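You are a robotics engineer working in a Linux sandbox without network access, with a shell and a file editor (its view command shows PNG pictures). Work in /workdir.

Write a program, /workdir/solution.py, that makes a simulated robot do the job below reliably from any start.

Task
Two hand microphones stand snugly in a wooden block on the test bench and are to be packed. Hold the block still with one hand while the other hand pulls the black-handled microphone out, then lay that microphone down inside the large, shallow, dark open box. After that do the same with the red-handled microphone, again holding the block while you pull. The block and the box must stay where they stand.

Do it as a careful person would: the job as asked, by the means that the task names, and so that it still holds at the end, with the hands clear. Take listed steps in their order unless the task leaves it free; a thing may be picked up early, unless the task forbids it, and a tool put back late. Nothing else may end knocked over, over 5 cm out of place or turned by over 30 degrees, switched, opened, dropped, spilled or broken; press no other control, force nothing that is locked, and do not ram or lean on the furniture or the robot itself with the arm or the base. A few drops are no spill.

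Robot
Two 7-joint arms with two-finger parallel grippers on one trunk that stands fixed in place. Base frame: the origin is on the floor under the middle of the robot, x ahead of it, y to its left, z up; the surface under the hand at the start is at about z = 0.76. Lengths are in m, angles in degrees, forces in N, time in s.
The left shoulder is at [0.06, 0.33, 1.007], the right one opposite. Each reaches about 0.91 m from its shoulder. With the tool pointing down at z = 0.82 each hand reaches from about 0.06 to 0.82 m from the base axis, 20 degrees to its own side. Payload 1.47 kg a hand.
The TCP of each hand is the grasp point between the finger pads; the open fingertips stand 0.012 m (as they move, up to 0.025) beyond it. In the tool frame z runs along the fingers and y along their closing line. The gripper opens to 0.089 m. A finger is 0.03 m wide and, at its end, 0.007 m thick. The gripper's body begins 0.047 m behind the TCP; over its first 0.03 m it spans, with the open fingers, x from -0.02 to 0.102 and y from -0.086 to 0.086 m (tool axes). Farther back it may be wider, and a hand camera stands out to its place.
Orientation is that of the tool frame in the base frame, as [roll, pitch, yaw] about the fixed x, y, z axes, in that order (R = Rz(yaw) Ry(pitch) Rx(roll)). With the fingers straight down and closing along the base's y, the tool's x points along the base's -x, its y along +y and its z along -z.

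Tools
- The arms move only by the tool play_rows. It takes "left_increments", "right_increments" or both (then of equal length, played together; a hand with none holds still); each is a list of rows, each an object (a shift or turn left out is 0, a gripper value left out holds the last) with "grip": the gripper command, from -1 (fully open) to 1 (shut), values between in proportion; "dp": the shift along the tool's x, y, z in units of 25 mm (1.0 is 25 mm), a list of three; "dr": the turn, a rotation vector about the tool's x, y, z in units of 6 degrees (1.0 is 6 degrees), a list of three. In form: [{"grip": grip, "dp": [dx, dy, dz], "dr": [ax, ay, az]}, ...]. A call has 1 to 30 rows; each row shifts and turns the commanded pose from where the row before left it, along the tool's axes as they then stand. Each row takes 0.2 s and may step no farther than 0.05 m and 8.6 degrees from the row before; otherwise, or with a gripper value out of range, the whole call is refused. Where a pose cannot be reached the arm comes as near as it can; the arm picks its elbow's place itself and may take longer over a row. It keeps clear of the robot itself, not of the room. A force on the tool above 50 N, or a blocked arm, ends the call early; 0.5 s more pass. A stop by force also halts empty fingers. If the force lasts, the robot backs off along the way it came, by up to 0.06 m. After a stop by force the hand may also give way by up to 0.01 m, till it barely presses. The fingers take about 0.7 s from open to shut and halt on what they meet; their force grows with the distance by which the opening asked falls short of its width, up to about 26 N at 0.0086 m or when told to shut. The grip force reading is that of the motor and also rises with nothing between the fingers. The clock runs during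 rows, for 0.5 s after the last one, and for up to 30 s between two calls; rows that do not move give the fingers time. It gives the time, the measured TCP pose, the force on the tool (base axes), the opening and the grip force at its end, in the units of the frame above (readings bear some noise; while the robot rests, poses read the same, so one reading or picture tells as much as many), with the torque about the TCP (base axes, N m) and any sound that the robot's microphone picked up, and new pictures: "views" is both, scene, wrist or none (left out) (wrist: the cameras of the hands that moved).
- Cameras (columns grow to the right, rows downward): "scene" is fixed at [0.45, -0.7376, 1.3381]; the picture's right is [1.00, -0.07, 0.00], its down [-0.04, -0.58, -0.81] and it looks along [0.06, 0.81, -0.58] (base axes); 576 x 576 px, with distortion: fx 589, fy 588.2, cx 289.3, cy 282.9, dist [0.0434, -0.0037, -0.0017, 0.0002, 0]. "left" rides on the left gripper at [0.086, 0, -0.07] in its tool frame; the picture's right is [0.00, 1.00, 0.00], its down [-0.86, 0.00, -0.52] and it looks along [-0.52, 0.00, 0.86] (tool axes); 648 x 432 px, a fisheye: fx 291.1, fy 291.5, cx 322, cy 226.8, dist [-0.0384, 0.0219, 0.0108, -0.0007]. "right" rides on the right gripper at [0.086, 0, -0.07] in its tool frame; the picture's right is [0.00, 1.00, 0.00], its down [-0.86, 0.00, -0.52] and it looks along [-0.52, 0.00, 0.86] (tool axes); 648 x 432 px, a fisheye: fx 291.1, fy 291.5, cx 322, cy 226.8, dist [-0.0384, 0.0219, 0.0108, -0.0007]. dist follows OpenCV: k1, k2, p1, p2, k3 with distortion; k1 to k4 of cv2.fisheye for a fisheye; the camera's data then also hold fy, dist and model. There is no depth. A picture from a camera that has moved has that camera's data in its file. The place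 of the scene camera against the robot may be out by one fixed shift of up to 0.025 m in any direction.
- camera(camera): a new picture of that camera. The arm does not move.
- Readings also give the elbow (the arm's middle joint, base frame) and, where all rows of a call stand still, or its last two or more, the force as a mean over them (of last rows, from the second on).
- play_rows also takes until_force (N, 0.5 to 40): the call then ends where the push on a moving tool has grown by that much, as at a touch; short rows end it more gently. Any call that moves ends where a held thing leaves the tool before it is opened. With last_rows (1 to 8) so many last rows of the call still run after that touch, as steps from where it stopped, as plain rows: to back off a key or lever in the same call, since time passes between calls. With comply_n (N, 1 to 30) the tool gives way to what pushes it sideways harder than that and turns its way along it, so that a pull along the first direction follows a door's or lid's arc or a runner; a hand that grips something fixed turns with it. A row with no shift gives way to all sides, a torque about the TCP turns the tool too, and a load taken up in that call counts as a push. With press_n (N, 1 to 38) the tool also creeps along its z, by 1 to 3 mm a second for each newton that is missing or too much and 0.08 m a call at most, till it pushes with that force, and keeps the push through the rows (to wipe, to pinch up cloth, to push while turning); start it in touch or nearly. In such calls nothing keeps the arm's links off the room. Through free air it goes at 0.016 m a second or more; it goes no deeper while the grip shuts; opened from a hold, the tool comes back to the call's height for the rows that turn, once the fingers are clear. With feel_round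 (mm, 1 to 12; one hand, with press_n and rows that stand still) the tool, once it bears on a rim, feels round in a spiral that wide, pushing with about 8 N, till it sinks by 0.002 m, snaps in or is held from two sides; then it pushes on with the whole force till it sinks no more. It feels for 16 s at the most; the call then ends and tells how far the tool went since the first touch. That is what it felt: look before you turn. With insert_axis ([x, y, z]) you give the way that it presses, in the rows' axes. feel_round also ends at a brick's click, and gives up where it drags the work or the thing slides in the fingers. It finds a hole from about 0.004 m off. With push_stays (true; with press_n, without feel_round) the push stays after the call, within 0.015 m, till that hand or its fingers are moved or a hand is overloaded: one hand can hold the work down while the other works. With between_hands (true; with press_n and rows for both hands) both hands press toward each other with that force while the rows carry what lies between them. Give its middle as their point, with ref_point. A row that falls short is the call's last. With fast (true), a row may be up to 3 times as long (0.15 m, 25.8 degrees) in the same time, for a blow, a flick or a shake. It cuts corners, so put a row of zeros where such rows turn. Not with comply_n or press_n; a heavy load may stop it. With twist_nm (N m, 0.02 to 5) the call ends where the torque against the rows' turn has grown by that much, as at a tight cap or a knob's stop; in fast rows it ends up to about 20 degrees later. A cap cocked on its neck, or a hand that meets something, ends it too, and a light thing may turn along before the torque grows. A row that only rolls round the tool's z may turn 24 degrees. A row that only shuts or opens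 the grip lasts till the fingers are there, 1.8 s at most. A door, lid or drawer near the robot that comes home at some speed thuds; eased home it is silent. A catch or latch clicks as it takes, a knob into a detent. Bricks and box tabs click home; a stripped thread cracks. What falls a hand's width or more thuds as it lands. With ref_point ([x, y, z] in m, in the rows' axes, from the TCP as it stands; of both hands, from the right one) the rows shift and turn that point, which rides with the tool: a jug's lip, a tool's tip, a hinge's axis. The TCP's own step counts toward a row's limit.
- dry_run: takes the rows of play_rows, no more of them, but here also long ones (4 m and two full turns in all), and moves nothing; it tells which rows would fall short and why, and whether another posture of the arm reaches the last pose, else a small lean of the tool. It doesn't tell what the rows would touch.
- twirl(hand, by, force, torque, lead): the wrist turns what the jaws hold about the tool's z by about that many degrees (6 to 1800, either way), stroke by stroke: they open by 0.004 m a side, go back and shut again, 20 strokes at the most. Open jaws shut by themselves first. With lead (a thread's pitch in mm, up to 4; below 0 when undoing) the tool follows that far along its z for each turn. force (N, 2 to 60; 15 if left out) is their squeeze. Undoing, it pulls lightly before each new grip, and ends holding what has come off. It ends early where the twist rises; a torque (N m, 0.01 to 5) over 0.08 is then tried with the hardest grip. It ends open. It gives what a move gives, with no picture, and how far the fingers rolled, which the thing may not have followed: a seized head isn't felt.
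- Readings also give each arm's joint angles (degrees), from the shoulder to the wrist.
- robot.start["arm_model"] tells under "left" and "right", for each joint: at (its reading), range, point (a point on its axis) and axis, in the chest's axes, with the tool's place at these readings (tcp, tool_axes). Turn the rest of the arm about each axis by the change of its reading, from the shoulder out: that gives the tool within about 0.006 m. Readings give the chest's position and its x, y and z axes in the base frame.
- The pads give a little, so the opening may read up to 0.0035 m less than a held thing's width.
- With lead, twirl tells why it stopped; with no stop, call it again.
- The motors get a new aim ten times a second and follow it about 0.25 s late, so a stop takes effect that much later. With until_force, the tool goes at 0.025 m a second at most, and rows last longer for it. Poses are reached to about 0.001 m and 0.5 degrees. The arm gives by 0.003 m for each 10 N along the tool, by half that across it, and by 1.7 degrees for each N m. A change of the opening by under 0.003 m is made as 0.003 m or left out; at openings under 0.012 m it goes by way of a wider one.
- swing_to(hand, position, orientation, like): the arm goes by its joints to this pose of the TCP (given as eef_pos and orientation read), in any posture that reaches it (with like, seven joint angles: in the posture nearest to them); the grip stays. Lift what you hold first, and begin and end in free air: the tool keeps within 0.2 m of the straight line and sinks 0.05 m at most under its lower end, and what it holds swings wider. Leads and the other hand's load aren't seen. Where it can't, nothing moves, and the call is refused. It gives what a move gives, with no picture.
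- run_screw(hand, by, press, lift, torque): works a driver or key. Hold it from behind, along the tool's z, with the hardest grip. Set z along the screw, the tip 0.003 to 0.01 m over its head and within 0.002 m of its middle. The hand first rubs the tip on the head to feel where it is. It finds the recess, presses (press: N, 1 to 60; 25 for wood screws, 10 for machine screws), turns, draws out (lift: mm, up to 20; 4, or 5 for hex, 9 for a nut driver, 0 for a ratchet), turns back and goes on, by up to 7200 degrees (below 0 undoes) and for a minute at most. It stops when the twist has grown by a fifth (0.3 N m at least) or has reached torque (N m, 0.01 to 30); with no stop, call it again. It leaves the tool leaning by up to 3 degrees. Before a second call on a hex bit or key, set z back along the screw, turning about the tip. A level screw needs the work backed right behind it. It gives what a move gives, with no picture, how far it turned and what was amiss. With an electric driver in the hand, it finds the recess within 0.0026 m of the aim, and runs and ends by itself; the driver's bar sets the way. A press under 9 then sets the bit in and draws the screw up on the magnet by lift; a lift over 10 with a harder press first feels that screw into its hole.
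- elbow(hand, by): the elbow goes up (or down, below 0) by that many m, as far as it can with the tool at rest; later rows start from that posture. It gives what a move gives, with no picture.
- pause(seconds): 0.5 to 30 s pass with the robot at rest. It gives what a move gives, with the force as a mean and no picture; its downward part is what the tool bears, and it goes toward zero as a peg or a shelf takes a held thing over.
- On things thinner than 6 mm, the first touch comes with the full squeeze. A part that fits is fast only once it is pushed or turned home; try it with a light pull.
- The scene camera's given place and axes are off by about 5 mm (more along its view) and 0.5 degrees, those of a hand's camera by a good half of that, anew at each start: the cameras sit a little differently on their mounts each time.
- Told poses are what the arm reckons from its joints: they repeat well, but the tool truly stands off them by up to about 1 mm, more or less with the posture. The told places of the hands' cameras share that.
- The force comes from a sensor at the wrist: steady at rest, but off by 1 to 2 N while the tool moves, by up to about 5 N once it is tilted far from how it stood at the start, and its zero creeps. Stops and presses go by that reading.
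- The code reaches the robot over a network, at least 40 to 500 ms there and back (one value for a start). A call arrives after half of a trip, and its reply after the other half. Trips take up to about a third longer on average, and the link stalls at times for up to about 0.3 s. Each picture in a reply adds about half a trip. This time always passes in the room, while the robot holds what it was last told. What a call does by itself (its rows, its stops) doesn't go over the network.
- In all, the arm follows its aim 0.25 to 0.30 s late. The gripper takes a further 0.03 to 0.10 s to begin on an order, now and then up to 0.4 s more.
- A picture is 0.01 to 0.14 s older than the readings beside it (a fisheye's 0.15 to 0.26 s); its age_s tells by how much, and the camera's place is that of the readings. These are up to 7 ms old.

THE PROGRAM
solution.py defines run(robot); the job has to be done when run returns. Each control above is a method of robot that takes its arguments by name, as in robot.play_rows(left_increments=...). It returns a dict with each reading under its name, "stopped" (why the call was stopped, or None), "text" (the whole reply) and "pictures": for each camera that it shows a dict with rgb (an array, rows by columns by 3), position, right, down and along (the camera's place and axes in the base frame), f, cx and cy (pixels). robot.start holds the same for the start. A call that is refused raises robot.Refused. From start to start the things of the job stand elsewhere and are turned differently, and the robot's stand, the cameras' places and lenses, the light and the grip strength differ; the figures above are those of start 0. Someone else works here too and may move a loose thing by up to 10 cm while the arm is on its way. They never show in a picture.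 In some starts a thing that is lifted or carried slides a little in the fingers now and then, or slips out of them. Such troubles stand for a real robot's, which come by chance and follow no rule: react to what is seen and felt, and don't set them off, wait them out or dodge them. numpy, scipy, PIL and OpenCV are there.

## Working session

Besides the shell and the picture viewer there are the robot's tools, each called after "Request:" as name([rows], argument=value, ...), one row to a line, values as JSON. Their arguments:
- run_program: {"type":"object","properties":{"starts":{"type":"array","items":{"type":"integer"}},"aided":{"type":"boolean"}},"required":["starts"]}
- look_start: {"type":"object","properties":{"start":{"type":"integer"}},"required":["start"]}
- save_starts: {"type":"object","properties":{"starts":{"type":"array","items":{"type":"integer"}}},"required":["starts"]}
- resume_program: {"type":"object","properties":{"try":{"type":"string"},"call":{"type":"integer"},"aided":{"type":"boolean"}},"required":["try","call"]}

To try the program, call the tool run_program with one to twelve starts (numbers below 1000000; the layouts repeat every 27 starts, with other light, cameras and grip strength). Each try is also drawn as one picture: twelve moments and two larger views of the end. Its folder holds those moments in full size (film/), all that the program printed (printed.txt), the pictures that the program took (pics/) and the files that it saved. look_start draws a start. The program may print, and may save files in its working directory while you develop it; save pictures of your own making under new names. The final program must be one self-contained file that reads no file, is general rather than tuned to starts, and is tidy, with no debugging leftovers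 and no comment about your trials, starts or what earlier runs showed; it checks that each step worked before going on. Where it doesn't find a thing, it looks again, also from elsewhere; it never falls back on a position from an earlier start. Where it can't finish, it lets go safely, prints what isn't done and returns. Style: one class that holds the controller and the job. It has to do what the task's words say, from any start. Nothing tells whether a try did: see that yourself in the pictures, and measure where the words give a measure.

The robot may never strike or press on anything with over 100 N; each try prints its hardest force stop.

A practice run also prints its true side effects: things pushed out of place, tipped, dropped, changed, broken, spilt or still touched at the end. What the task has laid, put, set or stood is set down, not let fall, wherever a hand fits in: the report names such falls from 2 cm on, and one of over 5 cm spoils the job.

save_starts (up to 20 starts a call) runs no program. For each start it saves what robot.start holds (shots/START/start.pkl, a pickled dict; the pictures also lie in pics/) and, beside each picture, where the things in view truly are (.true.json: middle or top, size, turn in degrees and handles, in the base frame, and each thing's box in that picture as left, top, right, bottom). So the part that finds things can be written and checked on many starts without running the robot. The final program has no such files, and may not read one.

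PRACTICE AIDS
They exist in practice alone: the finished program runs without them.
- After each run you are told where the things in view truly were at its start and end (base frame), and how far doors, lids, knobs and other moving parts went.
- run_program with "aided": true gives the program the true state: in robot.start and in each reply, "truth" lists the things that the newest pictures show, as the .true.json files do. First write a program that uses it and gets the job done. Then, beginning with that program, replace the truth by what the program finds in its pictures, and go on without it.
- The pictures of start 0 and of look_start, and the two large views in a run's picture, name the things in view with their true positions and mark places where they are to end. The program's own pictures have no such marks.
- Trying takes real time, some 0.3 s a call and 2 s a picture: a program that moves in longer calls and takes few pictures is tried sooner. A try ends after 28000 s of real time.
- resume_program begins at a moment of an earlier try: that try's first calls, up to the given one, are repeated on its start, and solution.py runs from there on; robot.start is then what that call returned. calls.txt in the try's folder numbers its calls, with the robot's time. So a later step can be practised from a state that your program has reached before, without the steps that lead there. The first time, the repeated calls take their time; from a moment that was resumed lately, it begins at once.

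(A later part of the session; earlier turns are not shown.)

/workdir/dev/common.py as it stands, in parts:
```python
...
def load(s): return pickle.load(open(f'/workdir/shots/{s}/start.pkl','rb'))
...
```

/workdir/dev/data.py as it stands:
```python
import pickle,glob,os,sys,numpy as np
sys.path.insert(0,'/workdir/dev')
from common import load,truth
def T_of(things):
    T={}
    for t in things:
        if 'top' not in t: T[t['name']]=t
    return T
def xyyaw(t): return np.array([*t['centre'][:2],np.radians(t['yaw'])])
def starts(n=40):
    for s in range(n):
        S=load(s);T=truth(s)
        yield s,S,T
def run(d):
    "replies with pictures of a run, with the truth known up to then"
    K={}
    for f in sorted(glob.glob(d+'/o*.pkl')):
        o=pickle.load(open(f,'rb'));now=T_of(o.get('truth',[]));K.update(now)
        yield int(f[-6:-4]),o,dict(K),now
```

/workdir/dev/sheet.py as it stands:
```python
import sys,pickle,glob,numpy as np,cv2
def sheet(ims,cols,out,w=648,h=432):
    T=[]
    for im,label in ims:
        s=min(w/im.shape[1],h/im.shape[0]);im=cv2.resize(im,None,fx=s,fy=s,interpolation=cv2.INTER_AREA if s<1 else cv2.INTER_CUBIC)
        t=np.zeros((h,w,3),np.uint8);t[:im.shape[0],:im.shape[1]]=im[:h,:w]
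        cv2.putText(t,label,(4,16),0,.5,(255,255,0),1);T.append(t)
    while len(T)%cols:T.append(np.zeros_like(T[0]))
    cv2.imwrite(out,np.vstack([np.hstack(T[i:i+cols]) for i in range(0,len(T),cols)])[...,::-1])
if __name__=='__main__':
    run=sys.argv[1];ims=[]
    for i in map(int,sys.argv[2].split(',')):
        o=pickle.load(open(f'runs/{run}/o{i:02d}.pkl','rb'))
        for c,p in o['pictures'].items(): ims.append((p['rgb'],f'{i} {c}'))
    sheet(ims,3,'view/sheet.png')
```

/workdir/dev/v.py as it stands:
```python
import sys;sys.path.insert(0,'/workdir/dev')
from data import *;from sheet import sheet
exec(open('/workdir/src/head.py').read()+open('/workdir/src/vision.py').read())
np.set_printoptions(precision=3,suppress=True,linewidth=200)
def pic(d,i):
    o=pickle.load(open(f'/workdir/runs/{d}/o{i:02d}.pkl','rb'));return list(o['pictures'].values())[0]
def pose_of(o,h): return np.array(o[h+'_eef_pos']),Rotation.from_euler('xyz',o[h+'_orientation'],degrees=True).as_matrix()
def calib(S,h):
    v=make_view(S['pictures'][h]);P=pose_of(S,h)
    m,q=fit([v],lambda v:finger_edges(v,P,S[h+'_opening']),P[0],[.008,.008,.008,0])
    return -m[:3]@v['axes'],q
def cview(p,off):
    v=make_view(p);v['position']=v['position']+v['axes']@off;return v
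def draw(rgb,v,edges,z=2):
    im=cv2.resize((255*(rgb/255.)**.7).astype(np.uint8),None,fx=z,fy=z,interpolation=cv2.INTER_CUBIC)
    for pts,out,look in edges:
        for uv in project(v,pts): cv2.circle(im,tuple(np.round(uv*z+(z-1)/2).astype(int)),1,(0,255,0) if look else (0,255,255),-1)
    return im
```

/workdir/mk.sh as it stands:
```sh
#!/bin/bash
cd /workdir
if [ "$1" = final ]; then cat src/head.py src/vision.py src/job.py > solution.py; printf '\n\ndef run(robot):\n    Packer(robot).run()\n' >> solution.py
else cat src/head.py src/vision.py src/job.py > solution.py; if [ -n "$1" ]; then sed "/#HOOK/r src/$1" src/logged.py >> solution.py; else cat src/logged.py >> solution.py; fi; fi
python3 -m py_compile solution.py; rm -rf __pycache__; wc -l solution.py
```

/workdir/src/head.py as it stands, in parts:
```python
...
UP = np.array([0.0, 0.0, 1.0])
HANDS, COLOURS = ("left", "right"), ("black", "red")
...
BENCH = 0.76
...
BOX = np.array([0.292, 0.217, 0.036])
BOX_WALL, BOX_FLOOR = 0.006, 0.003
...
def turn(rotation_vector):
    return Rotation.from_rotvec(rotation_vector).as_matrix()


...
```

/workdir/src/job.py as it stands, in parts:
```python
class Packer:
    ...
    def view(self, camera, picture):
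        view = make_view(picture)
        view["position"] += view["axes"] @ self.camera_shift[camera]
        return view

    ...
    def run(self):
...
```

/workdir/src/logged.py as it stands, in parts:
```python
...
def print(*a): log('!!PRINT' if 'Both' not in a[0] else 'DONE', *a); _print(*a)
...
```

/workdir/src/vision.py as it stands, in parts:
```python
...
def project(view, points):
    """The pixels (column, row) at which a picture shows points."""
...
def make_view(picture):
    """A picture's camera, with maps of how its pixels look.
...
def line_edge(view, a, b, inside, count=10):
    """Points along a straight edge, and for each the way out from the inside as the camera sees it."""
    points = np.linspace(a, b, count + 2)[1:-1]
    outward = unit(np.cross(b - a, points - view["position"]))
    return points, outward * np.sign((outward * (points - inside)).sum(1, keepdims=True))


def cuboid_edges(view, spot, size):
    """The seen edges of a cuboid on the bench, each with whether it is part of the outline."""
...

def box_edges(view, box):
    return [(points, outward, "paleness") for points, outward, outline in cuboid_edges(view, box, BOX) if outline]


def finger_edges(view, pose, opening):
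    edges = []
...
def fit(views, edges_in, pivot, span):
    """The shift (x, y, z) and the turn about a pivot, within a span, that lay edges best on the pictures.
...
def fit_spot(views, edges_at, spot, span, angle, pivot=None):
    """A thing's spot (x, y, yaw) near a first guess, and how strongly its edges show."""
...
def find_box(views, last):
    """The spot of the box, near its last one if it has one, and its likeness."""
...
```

```bash
cd /workdir && ls dev; cat dev/t_one.py; cat dev/sh.py; grep -E 'picture|SEE find_box' runs/015_start220/log.txt | cut -c1-120 | head -20; grep -E 'picture|SEE find_box' runs/015_start238/log.txt | cut -c1-120 | head -20
```

```text
after.sh
cam.py
common.py
data.py
e1.py
e2.py
e3.py
e4.py
fake.py
kin.py
kin2.py
lib.py
m0.png
m18.png
m27.png
m36.png
m9.png
see.sh
sh.py
sheet.py
stat.py
t1.py
t2.py
t3.py
t4.py
t_blue.py
t_box.py
t_box2.py
t_coarse.py
t_col.py
t_dim.py
t_fit.py
t_ik.py
t_lie.py
t_lie2.py
t_lie3.py
t_lie4.py
t_mesh.py
t_one.py
t_pick.py
t_plan.py
t_stand.py
t_stress.py
t_why.py
v.py
z.png
z2.png
from v import *
ims=[]
for a in sys.argv[1:]:
    d,i=a.split(':');R={r[0]:r for r in run('/workdir/runs/'+d)};_,o,K,now=R[int(i)]
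    c,p=list(o['pictures'].items())[0];V=cview(p,o['shift'][c]);tb=xyyaw(K['microphone block'])
    b,q=find_block([V],o['standing'],tb+[.002,-.001,.02]);print(d,(b-tb)*[1000,1000,57.3],q,o['shift'][c]*1000)
    ims+=[(draw(p['rgb'],V,block_edges(V,x,o['standing'])),n) for x,n in((b,'fit'),(tb,'truth'))]
sheet(ims,2,'/workdir/view/sheet.png',972,648)
import sys,pickle;sys.path.insert(0,'/workdir/dev')
from sheet import sheet
ims=[]
for a in sys.argv[1:]:
    r,st,ii=a.split(':')
    for i in ii.split(','):
        o=pickle.load(open(f'/workdir/runs/{r}_start{st}/o{int(i):02d}.pkl','rb'))
        ims+=[(p['rgb'],f'{st} #{i} {c}') for c,p in o['pictures'].items()]
sheet(ims,4,'/workdir/view/sheet.png',486,324)
  SEE find_box  3 [ 0.5447 -0.1069  0.8994] like 1.00 err 10.9 mm 0.5 deg cpu 0.8 
  picture 1 pull/check_block/look left
  picture 2 pull/check_block/look right
  picture 3 pull/hold_block/check_block/look left
  picture 4 pull/hold_block/check_block/look right
  picture 5 pull/check_block/look left
  picture 6 pull/check_block/look right
  picture 7 lay/look left
  picture 8 lay/look right
  picture 9 lay/look scene
  SEE find_box  3 [ 0.57   -0.0919  0.8936] like 0.60 err 29.3 mm 0.2 deg cpu 0.5 
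  picture 10 lay/look right
  picture 11 lay/look left
  picture 12 lay/look scene
  SEE find_box  3 [ 0.5493 -0.1158  0.888 ] like 0.66 err 2.8 mm -0.1 deg cpu 0.6 
  picture 13 pull/check_block/look left
  picture 14 pull/check_block/look right
  picture 15 pull/hold_block/check_block/look left
  picture 16 pull/hold_block/check_block/look right
  picture 17 pull/check_block/look left
  SEE find_box  3 [ 0.3355 -0.1524  0.7379] like 0.74 err 6.5 mm -1.7 deg cpu 0.9 
  picture 1 pull/check_block/look left
  picture 2 pull/check_block/look right
  picture 3 pull/hold_block/check_block/look left
  picture 4 pull/hold_block/check_block/look right
  picture 5 pull/check_block/look left
  picture 6 pull/check_block/look right
  picture 7 lay/look left
  picture 8 lay/look right
  picture 9 lay/look scene
  SEE find_box  3 [ 0.3274 -0.1642  0.7592] like 0.58 err 18.4 mm -0.5 deg cpu 0.4 
  picture 10 lay/look right
  picture 11 lay/look left
  picture 12 lay/look scene
  SEE find_box  3 [ 0.3272 -0.1644  0.7547] like 0.55 err 18.7 mm -0.8 deg cpu 0.5 
  picture 13 pull/check_block/look left
  picture 14 pull/check_block/look right
  picture 15 pull/hold_block/check_block/look left
  picture 16 pull/hold_block/check_block/look right
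  picture 17 pull/check_block/look left
```

```bash
cd /workdir && cat dev/v.py dev/t_box2.py
```

```text
import sys;sys.path.insert(0,'/workdir/dev')
from data import *;from sheet import sheet
exec(open('/workdir/src/head.py').read()+open('/workdir/src/vision.py').read())
np.set_printoptions(precision=3,suppress=True,linewidth=200)
def pic(d,i):
    o=pickle.load(open(f'/workdir/runs/{d}/o{i:02d}.pkl','rb'));return list(o['pictures'].values())[0]
def pose_of(o,h): return np.array(o[h+'_eef_pos']),Rotation.from_euler('xyz',o[h+'_orientation'],degrees=True).as_matrix()
def calib(S,h):
    v=make_view(S['pictures'][h]);P=pose_of(S,h)
    m,q=fit([v],lambda v:finger_edges(v,P,S[h+'_opening']),P[0],[.008,.008,.008,0])
    return -m[:3]@v['axes'],q
def cview(p,off):
    v=make_view(p);v['position']=v['position']+v['axes']@off;return v
def draw(rgb,v,edges,z=2):
    im=cv2.resize((255*(rgb/255.)**.7).astype(np.uint8),None,fx=z,fy=z,interpolation=cv2.INTER_CUBIC)
    for pts,out,look in edges:
        for uv in project(v,pts): cv2.circle(im,tuple(np.round(uv*z+(z-1)/2).astype(int)),1,(0,255,0) if look else (0,255,255),-1)
    return im
from v import *
import time
def box_edges2(view,box):
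    return [(p,o,'paleness' if ol else None) for p,o,ol in cuboid_edges(view,box,BOX)]+[(p,o,None) for p,o,ol in cuboid_edges(view,box,BOX) if ol]
E={};ims=[]
er=lambda s,b:[np.linalg.norm((s-b)[:2])*1000,abs(np.degrees((s[2]-b[2]+np.pi/2)%np.pi-np.pi/2))]
rng=np.random.default_rng(0)
for d in sorted(glob.glob('/workdir/runs/008_*')):
    R=list(run(d));b=xyyaw(R[0][2]['flat gift box']);S=R[0][1]
    off={h:calib(S,h)[0] for h in('left','right')}
    v=make_view(S['pictures']['scene'])
    m,q=fit([v],lambda v:box_edges(v,b),b*[1,1,0],[.04,.04,0,0]);off['scene']=-m[:3]@v['axes'];print(d[-2:],m,q)
    by={i:(o,K) for i,o,K,now in R}
    for grp in ((6,7),(14,15),(7,),(15,)):
        if grp[-1] not in by or 'lay' not in by[grp[-1]][0]['who']: continue
        P=[(c,p) for i in grp for c,p in by[i][0]['pictures'].items()];V=[cview(p,off[c]) for c,p in P]
        G=b+rng.uniform(-1,1,3)*[.01,.01,.08]+lattice(np.arange(-.14,.141,.02),np.arange(-.14,.141,.02),np.radians(np.arange(-40,41,10)))
        L=np.array([box_likeness(v,G) for v in V]);i=L.sum(0).argmax()
        s1,q1=fit_spot(V,box_edges,G[i],.04,12);s2,q2=fit_spot(V,box_edges2,G[i],.04,12)
        E.setdefault(grp,[]).append([*er(G[i],b),*er(s1,b),*er(s2,b),L[:,i].max(),q1,q2])
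for k,v in E.items():
    v=np.array(v);print(k,len(v),'med',np.median(v,0),'\n    max',v.max(0)[:6],'min',v.min(0)[6:])
```

```bash
cd /workdir && cat > dev/t_box3.py <<'E'
from v import *
ims=[]
for a in sys.argv[1:]:
    d,ii=a.split(':');R={r[0]:r for r in run('/workdir/runs/'+d)}
    V=[];P=[]
    for i in ii.split(','):
        _,o,K,now=R[int(i)]
        c,p=list(o['pictures'].items())[0];V.append(cview(p,o['shift'][c]));P.append(p);tb=xyyaw(K['flat gift box'])
    b,q=find_box(V,tb+[.004,-.003,.02]);print(d,(b-tb)*[1000,1000,57.3],q,o['shift'])
    for p,v in zip(P,V):
        im=draw(p['rgb'],v,box_edges(v,tb))
        for pts,out,look in box_edges(v,b):
            for uv in project(v,pts): cv2.circle(im,tuple(np.round(uv*2+.5).astype(int)),2,(255,0,0),-1)
        ims.append((im,d))
sheet(ims,3,'/workdir/view/sheet.png',648,500)
E
cd dev && python3 t_box3.py 015_start220:7,8,9 015_start238:7,8,9 015_start222:7,8,9
```

```text
015_start220 [ -1.6    -1.533 179.773] 0.75044036 {'scene': array([-0.009,  0.008, -0.013]), 'right': array([ 0.001, -0.002, -0.002]), 'left': array([-0.   , -0.002, -0.002])}
015_start238 [-14.733 -11.3    -0.614] 0.57280296 {'scene': array([0., 0., 0.]), 'right': array([ 0.002, -0.001,  0.004]), 'left': array([0.002, 0.001, 0.006])}
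015_start222 [-11.6   -12.467   0.71 ] 0.89726007 {'scene': array([ 0.005,  0.018, -0.023]), 'right': array([-0.001,  0.   , -0.001]), 'left': array([-0.001, -0.002,  0.003])}
```

View /workdir/view/sheet.png

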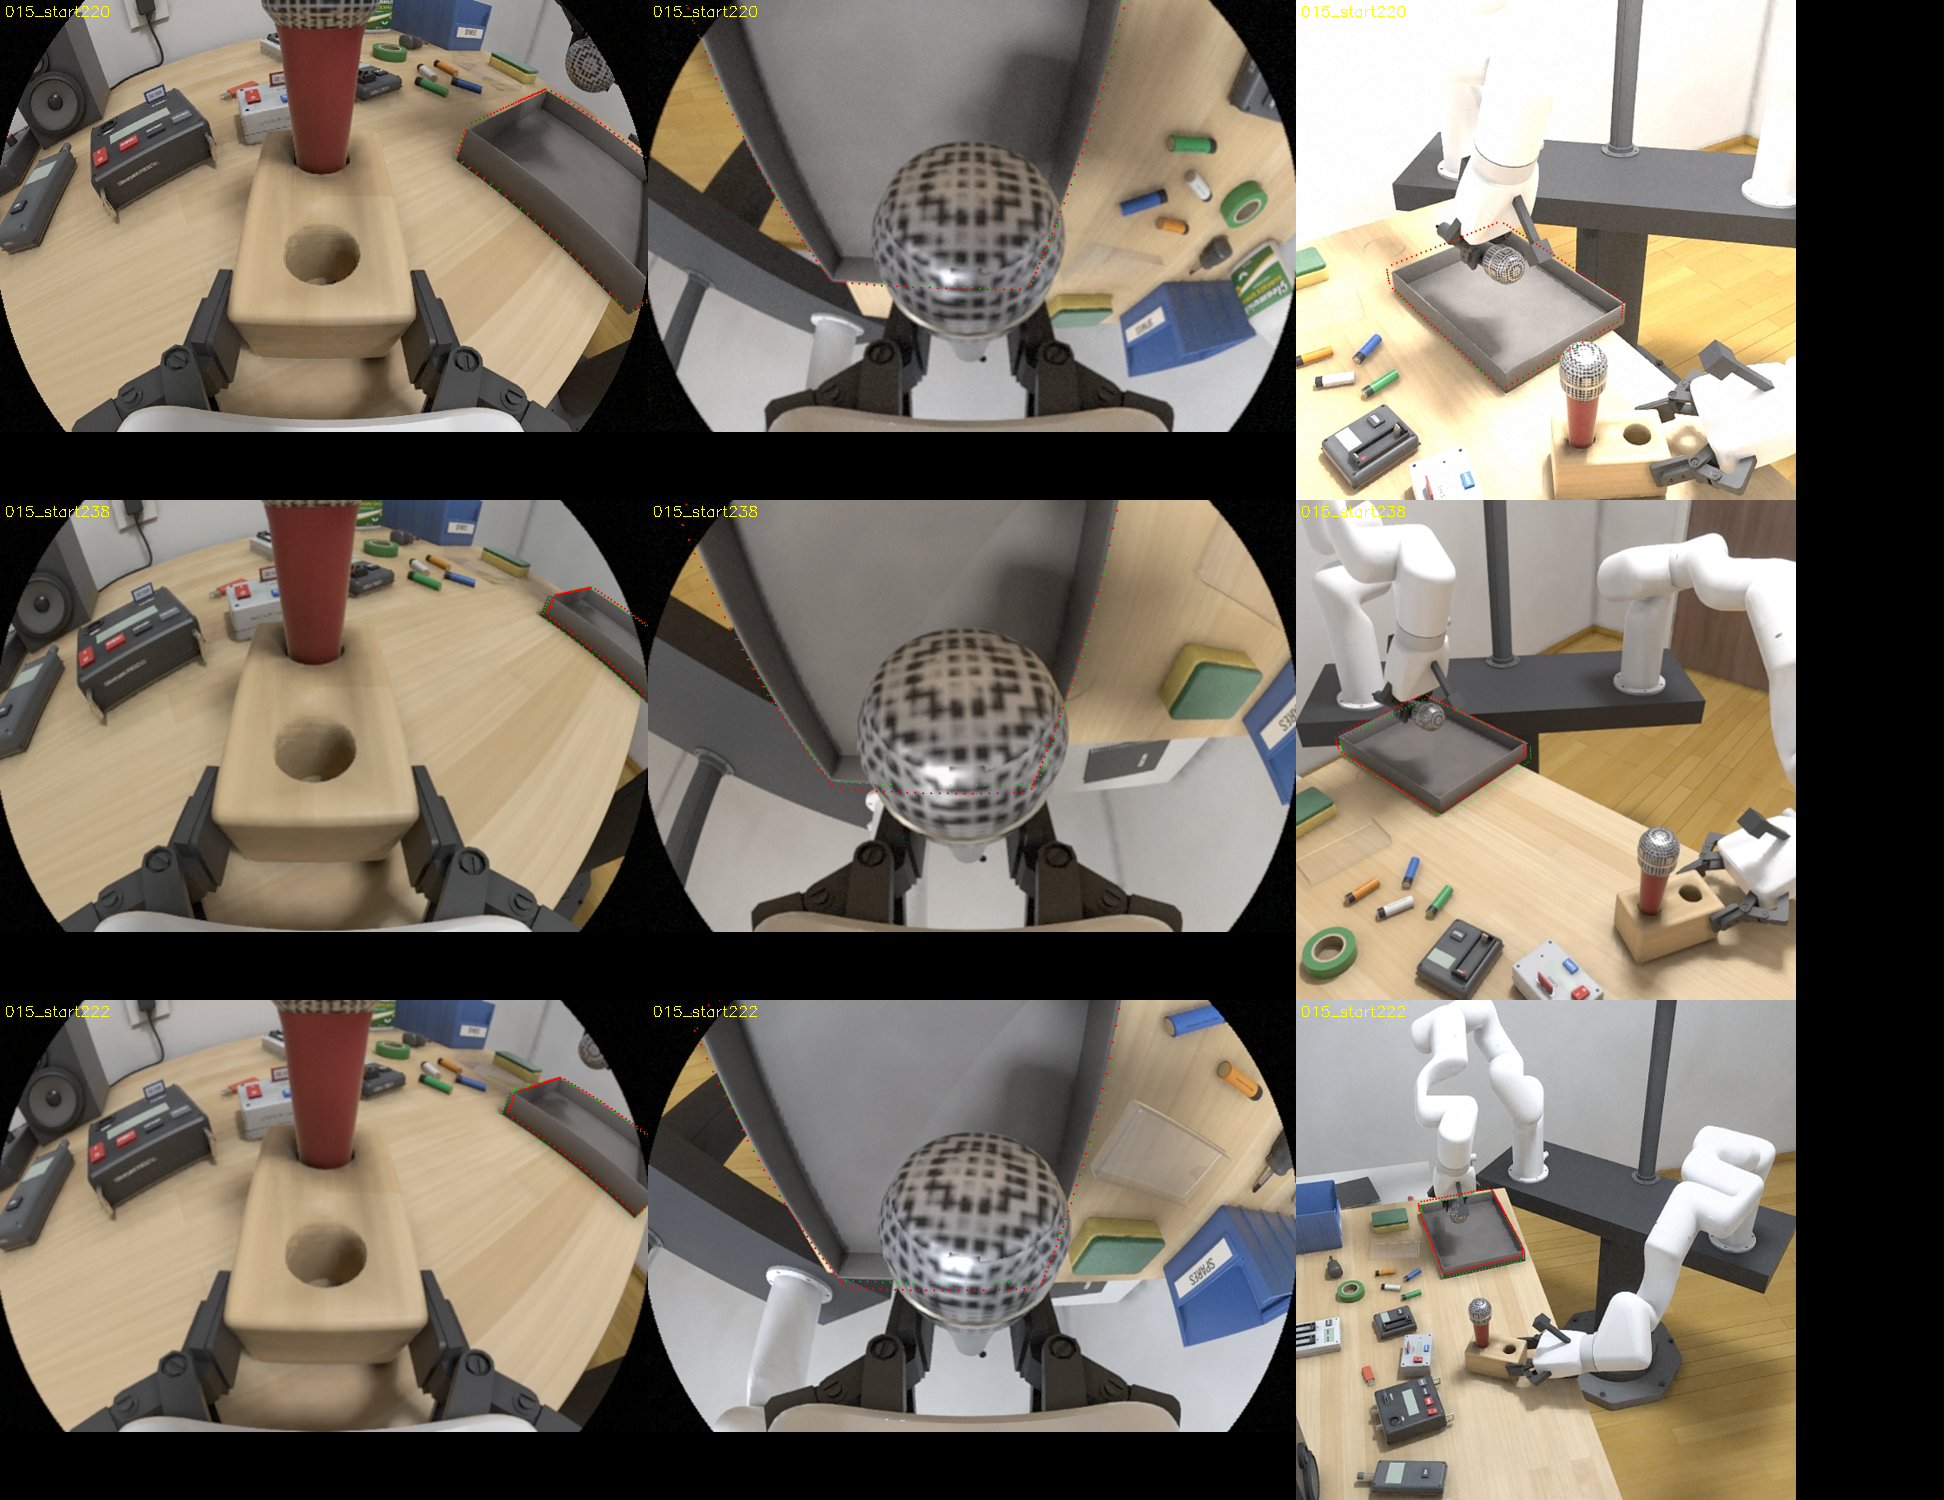

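```bash
cd /workdir && cat dev/data.py; ls runs | sed 's/_start.*//' | uniq -c; cat > dev/t_box4.py <<'E'
from v import *
import v as M, time
from multiprocessing import Pool
def outline(view,box): return [(p,o,'paleness') for p,o,ol in cuboid_edges(view,box,BOX) if ol]
def B(view,box): return outline(view,box)+[(p,o,None) for p,o,ol in cuboid_edges(view,box,BOX) if ol]
def floor(view,box):
    axes,mid=turn(box[2]*UP),np.array([*box[:2],BENCH+BOX_FLOOR]);half=BOX[:2]/2-BOX_WALL;eye=(view['position']-mid)@axes;E=[]
    for i,j in((0,1),(1,0)):
        for s in(-1,1):
            if s*eye[j]<half[j]:
                c=mid+s*half[j]*axes[:,j];h=0.8*half[i]*axes[:,i]
                p,o=line_edge(view,c-h,c+h,mid,3+int(200*half[i]));E.append((p,-o,'darkness'))
    return E
def C(view,box): return outline(view,box)+floor(view,box)
def D(view,box): return B(view,box)+floor(view,box)
VAR={'A':outline,'B':B,'C':C,'D':D}
def one(d):
    R=list(run(d));S=R[0][1];out={}
    if 'flat gift box' not in R[0][2]: return d,None
    groups=[];L=[r for r in R[1:] if r[1].get('who','').endswith('lay/look')]
    for k in range(0,len(L)-2,3):
        g=L[k:k+3]
        if len({list(r[1]['pictures'])[0] for r in g})==3: groups.append(g)
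    if not groups: return d,None
    raw=[[(c,make_view(p)) for r in g for c,p in r[1]['pictures'].items()] for g in groups]
    off0={h:calib(S,h)[0] for h in HANDS}
    for name,f in VAR.items():
        M.box_edges=f
        off=dict(off0);W=[cview(S['pictures'][h],off[h]) for h in HANDS];sc=make_view(S['pictures']['scene'])
        box,l=M.find_box([sc,*W],None);box,_=fit_spot(W,f,box,.04,12)
        m,q=fit([sc],lambda v:f(v,box),np.zeros(3),[.04,.04,0,0]);off['scene']=-m[:3]@sc['axes'] if q>.2 else np.zeros(3)
        def err(b,K):
            t=xyyaw(K['flat gift box']);e=(b-t)[:2]@turn(t[2]*UP)[:2,:2]*1000
            return [*np.abs(e),abs(np.degrees((b[2]-t[2]+np.pi/2)%np.pi-np.pi/2))]
        rows=[err(box,R[0][2])]
        for g,vs in zip(groups,raw):
            V=[dict(v,position=v['position']+v['axes']@off[c]) for c,v in vs]
            box,l=M.find_box(V,box);rows.append(err(box,g[-1][2]))
        out[name]=np.array(rows)
    return d,out
if __name__=='__main__':
    ds=sorted(sum((glob.glob(f'/workdir/runs/{r}_*') for r in sys.argv[1:]),[]))
    res=[r for r in Pool(2).map(one,ds,1) if r[1]]
    pickle.dump(res,open('/tmp/box4.pkl','wb'))
    for name in VAR:
        s=np.array([o[name][0] for d,o in res]);l=np.vstack([o[name][1:] for d,o in res])
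        print(name,'start',len(s),np.median(s,0),s.max(0),'lay',len(l),np.median(l,0),np.percentile(l,95,0),l.max(0))
E
cd dev && OMP_NUM_THREADS=1 timeout 560 python3 t_box4.py 015 012
```

```text
import pickle,glob,os,sys,numpy as np
sys.path.insert(0,'/workdir/dev')
from common import load,truth
def T_of(things):
    T={}
    for t in things:
        if 'top' not in t: T[t['name']]=t
    return T
def xyyaw(t): return np.array([*t['centre'][:2],np.radians(t['yaw'])])
def starts(n=40):
    for s in range(n):
        S=load(s);T=truth(s)
        yield s,S,T
def run(d):
    "replies with pictures of a run, with the truth known up to then"
    K={}
    for f in sorted(glob.glob(d+'/o*.pkl')):
        o=pickle.load(open(f,'rb'));now=T_of(o.get('truth',[]));K.update(now)
        yield int(f[-6:-4]),o,dict(K),now
      1 003
      1 004
      1 005
      6 006
      8 007
     12 008
      8 009
      6 010
     12 011
      4 012
      8 013
      8 014
     12 015
A start 12 [2.126 2.282 0.72 ] [4.115 5.031 1.8  ] lay 48 [4.114 1.432 0.455] [18.862  3.687  1.688] [29.301  5.845  2.06 ]
B start 12 [0.793 1.001 0.265] [2.736 2.279 0.84 ] lay 48 [2.51  1.211 0.44 ] [6.161 3.066 0.933] [10.329  3.991  2.05 ]
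C start 12 [1.376 2.326 0.55 ] [2.422 4.858 1.16 ] lay 48 [2.594 1.208 0.39 ] [8.444 2.328 1.009] [51.1    3.086  1.66 ]
D start 12 [1.327 1.034 0.255] [2.219 2.751 0.8  ] lay 48 [1.189 1.043 0.43 ] [4.316 1.976 0.896] [9.095 2.28  1.78 ]
```

```bash
cd /workdir/dev && sed -i "s/^VAR=.*/VAR={'A':outline,'B':B,'D':D}/" t_box4.py && OMP_NUM_THREADS=1 timeout 570 python3 t_box4.py 009 010 011 013 014; python3 - <<'E'
import pickle,numpy as np
np.set_printoptions(precision=1,suppress=True,linewidth=200)
for d,o in pickle.load(open('/tmp/box4.pkl','rb')):
    if max(v[:,:2].max() for v in o.values())>12: print(d[-12:],{k:v[:,:2].max(1) for k,v in o.items()})
E
```

```text
A start 6 [0.843 2.169 0.16 ] [2.853 2.902 0.98 ] lay 24 [2.859 0.898 0.33 ] [10.794  4.591  0.929] [11.057  5.054  2.26 ]
B start 6 [1.17  0.981 0.27 ] [4.271 1.606 0.36 ] lay 24 [2.295 1.226 0.475] [5.51  4.28  1.017] [5.808 5.215 1.57 ]
D start 6 [0.942 0.738 0.155] [1.428 1.907 0.44 ] lay 24 [2.024 0.983 0.36 ] [8.814 2.092 1.062] [13.492  2.486  1.31 ]
014_start204 {'A': array([2.3, 2.1, 1.8, 1.4, 2. ]), 'B': array([1.2, 1.2, 0.2, 2.7, 2.7]), 'D': array([ 0.9,  2. ,  0.5, 13.5,  0.1])}
```

```bash
cd /workdir/dev && python3 - <<'E'
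s=open('t_box4.py').read()
a=s.index("    groups=[];L=");b=s.index("    if not groups")
s=s[:a]+'''    groups=[];L=[r for r in R[1:] if 'lay/' in r[1].get('who','')]
    for r in L:
        c=list(r[1]['pictures'])[0]
        if groups and r[0]==groups[-1][-1][0]+1 and c not in [list(x[1]['pictures'])[0] for x in groups[-1]] and abs(r[1].get('time',0)-groups[-1][-1][1].get('time',0))<3: groups[-1].append(r)
        else: groups.append([r])
    groups=[g for g in groups if len(g)>1]
'''+s[b:]
open('t_box4.py','w').write(s)
E
OMP_NUM_THREADS=1 timeout 570 python3 t_box4.py 008 009 010 011 013 014; python3 - <<'E'
import pickle,numpy as np
np.set_printoptions(precision=1,suppress=True,linewidth=200)
for d,o in pickle.load(open('/tmp/box4.pkl','rb')):
    if max(v[:,:2].max() for v in o.values())>12: print(d[-12:],{k:v[:,:2].max(1) for k,v in o.items()})
E
```

```text
A start 46 [1.324 2.111 0.735] [6.65  6.456 2.82 ] lay 116 [3.991 1.155 0.445] [13.606  4.026  1.65 ] [19.032  8.434  3.35 ]
B start 46 [0.777 0.978 0.37 ] [4.271 3.682 0.86 ] lay 116 [1.895 1.167 0.61 ] [9.731 3.568 1.293] [21.244  5.215  2.27 ]
D start 46 [0.804 0.799 0.385] [3.876 3.682 0.94 ] lay 116 [2.112 1.008 0.455] [23.271  2.925  1.303] [49.008  4.115  2.22 ]
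/008_start54 {'A': array([ 3.6, 12.1, 12.1]), 'B': array([1.1, 3.9, 2.3]), 'D': array([1.1, 2.2, 2.8])}
/008_start67 {'A': array([2. , 5.1, 6.2]), 'B': array([ 0.8, 14.7,  1.9]), 'D': array([1. , 0.3, 1.3])}
/008_start75 {'A': array([3. , 2.7, 3.1]), 'B': array([ 1.3, 21.2,  1.9]), 'D': array([ 1.2, 20.8,  0.7])}
/008_start77 {'A': array([ 2.3, 13.3,  1.3]), 'B': array([0.9, 5.3, 5.2]), 'D': array([1.4, 3.7, 2.7])}
/009_start86 {'A': array([4.7, 2.7, 4.6, 4.1, 4. , 5.1, 4.8, 5.1]), 'B': array([3.9, 0.4, 9.8, 9.3, 9.9, 9.3, 9.5, 9.8]), 'D': array([ 3.9, 18.8, 33.3, 36.1, 33.7, 30.6, 49. , 42.5])}
/009_start90 {'A': array([ 3.8,  9.1, 10.9]), 'B': array([ 1.7, 12.9,  2. ]), 'D': array([ 1.7, 11.9,  4.1])}
/009_start91 {'A': array([ 3.1,  3.8, 14.6]), 'B': array([2.2, 3.1, 2.5]), 'D': array([3.2, 4.1, 3. ])}
011_start140 {'A': array([1. , 7.8, 0.6]), 'B': array([0.4, 1.9, 1.2]), 'D': array([ 0.9, 13. ,  0.8])}
011_start141 {'A': array([ 4.3, 15.5, 14.7]), 'B': array([0.9, 2.9, 8.5]), 'D': array([1.6, 6.2, 9.5])}
011_start152 {'A': array([ 3.2, 19. ,  4.6]), 'B': array([0.5, 0.8, 1.1]), 'D': array([0.6, 1.3, 1.1])}
/013_start95 {'A': array([ 2.3, 16. , 16.2]), 'B': array([1.5, 0.9, 2.4]), 'D': array([0.6, 0.2, 0.3])}
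014_start204 {'A': array([2.3, 2.1, 1.8, 1.4, 2. ]), 'B': array([1.2, 1.2, 0.2, 2.7, 2.7]), 'D': array([ 0.9,  2. ,  0.5, 13.5,  0.1])}
```

```bash
cd /workdir && python3 - <<'E'
s=open('src/vision.py').read()
old='''def box_edges(view, box):
    return [(points, outward, "paleness") for points, outward, outline in cuboid_edges(view, box, BOX) if outline]
'''
new='''def box_edges(view, box):
    """The box's outline, twice: as paler than the bench, and as lighter or darker than whatever is behind."""
    return [(points, outward, look) for points, outward, outline in cuboid_edges(view, box, BOX) if outline
            for look in ("paleness", None)]
'''
assert old in s
open('src/vision.py','w').write(s.replace(old,new))
E
grep -H MOVED runs/*/log.txt | cut -c1-170; cat src/hook_drop.py src/hook_shift.py; ./mk.sh hook_drop.py
```

```text
runs/007_start21/log.txt:!!MOVED microphone block [ 0.785  0.106  0.79  -0.075] [ 0.771  0.095  0.797 -0.086] t 57.1 [0.765, 0.1525, 0.8046] [0.719, 0.053, 0.8866]
runs/007_start21/log.txt:!!MOVED flat gift box [ 0.578 -0.025  0.778  0.057] [ 0.57  -0.026  0.778  0.058] t 57.1 [0.765, 0.1525, 0.8046] [0.719, 0.053, 0.8866]
runs/007_start21/log.txt:!!MOVED microphone block [ 0.771  0.095  0.797 -0.086] [ 0.787  0.063  0.79  -0.114] t 59.9 [0.7706, 0.1586, 0.8059] [0.6756, 0.0433, 0.8872]
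runs/007_start21/log.txt:!!MOVED flat gift box [ 0.57  -0.026  0.778  0.058] [ 0.56  -0.028  0.778  0.06 ] t 59.9 [0.7706, 0.1586, 0.8059] [0.6756, 0.0433, 0.8872]
runs/007_start53/log.txt:!!MOVED microphone block [ 0.786  0.106  0.79  -0.075] [ 0.772  0.095  0.795 -0.086] t 59.5 [0.7653, 0.1529, 0.8034] [0.7182, 0.0519, 0.8926]
runs/007_start53/log.txt:!!MOVED microphone block [ 0.772  0.095  0.795 -0.086] [ 0.745  0.054  0.79  -0.114] t 62.0 [0.7708, 0.1601, 0.8038] [0.6601, 0.0083, 0.8974]
runs/007_start53/log.txt:!!MOVED microphone block [ 0.745  0.054  0.79  -0.114] [ 0.705  0.022  0.79  -0.114] t 65.2 [0.7706, 0.1599, 0.8047] [0.5954, -0.0476, 0.876]
runs/010_start96/log.txt:!!MOVED flat gift box [ 0.585 -0.085  0.778 -0.119] [ 0.545 -0.057  0.778 -0.139] t 96.3
runs/010_start96/log.txt:!!MOVED flat gift box [ 0.545 -0.057  0.778 -0.139] [ 0.545 -0.058  0.803 -0.138] t 100.6
runs/010_start96/log.txt:!!MOVED flat gift box [ 0.545 -0.058  0.803 -0.138] [ 0.519 -0.029  0.873 -0.138] t 102.2
runs/010_start96/log.txt:!!MOVED flat gift box [ 0.519 -0.029  0.873 -0.138] [ 0.476 -0.055  0.999 -0.138] t 104.3
runs/010_start96/log.txt:!!MOVED flat gift box [ 0.476 -0.055  0.999 -0.138] [ 0.48  -0.049  0.778 -0.137] t 106.6
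runs/010_start96/log.txt:!!MOVED flat gift box [ 0.48  -0.049  0.778 -0.137] [ 0.485 -0.052  0.778 -0.138] t 142.1
runs/010_start96/log.txt:!!MOVED flat gift box [ 0.486 -0.053  0.778 -0.138] [ 0.492 -0.057  0.778 -0.14 ] t 186.4
runs/010_start96/log.txt:!!MOVED flat gift box [ 0.492 -0.057  0.778 -0.14 ] [ 0.497 -0.061  0.778 -0.141] t 229.1
runs/010_start96/log.txt:!!MOVED flat gift box [ 0.498 -0.062  0.778 -0.141] [ 0.503 -0.066  0.778 -0.142] t 268.8
runs/010_start96/log.txt:!!MOVED flat gift box [ 0.504 -0.066  0.778 -0.142] [ 0.509 -0.071  0.778 -0.143] t 309.0
runs/015_start238/log.txt:!!MOVED microphone block [ 0.788  0.177  0.79  -0.076] [ 0.845  0.215  0.79  -0.077] t 107.9
    dropped = False
    def lay(s, colour):
        rng = np.random.default_rng(int(1e4 * abs(s.robot.start['left_eef_pos'][2]) + 1e5 * abs(s.robot.start['right_eef_pos'][0])))
        which, frac = COLOURS[rng.integers(2)], min(1, rng.uniform(0.0, 1.5))
        if colour == which and not s.dropped:
            s.dropped = True; h = s.carrier
            if h == 'left': s.park('right')
            rows = s.rows(h, [s.best_path_down(h, colour, s.places(colour))[0]], 0.02)
            s.play(h, rows[:max(1, int(frac * len(rows)))]); log('!!DROP', colour, frac, s.pose(h)[0])
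            s.grip(h, 0.075); s.call('pause', seconds=1); s.grip(h, 0)
            raise RuntimeError('dropped on purpose')
        Packer.lay(s, colour)
    def survey(s):
        rng = np.random.default_rng(int(1e4 * abs(s.robot.start['left_eef_pos'][2]) + 1e5 * abs(s.robot.start['right_eef_pos'][0])))
        kind = rng.integers(3); a = rng.uniform(0, 6.28); d = np.r_[rng.uniform(.06, .1) * level(a)[:2], rng.uniform(-.3, .3)]
        log('!!HOOK', kind, d)
        if kind == 0: raise RuntimeError('blinded on purpose')
        Packer.survey(s)
        if kind == 1: s.block = s.block + d
        else: s.box = s.box + d
1108 solution.py
```

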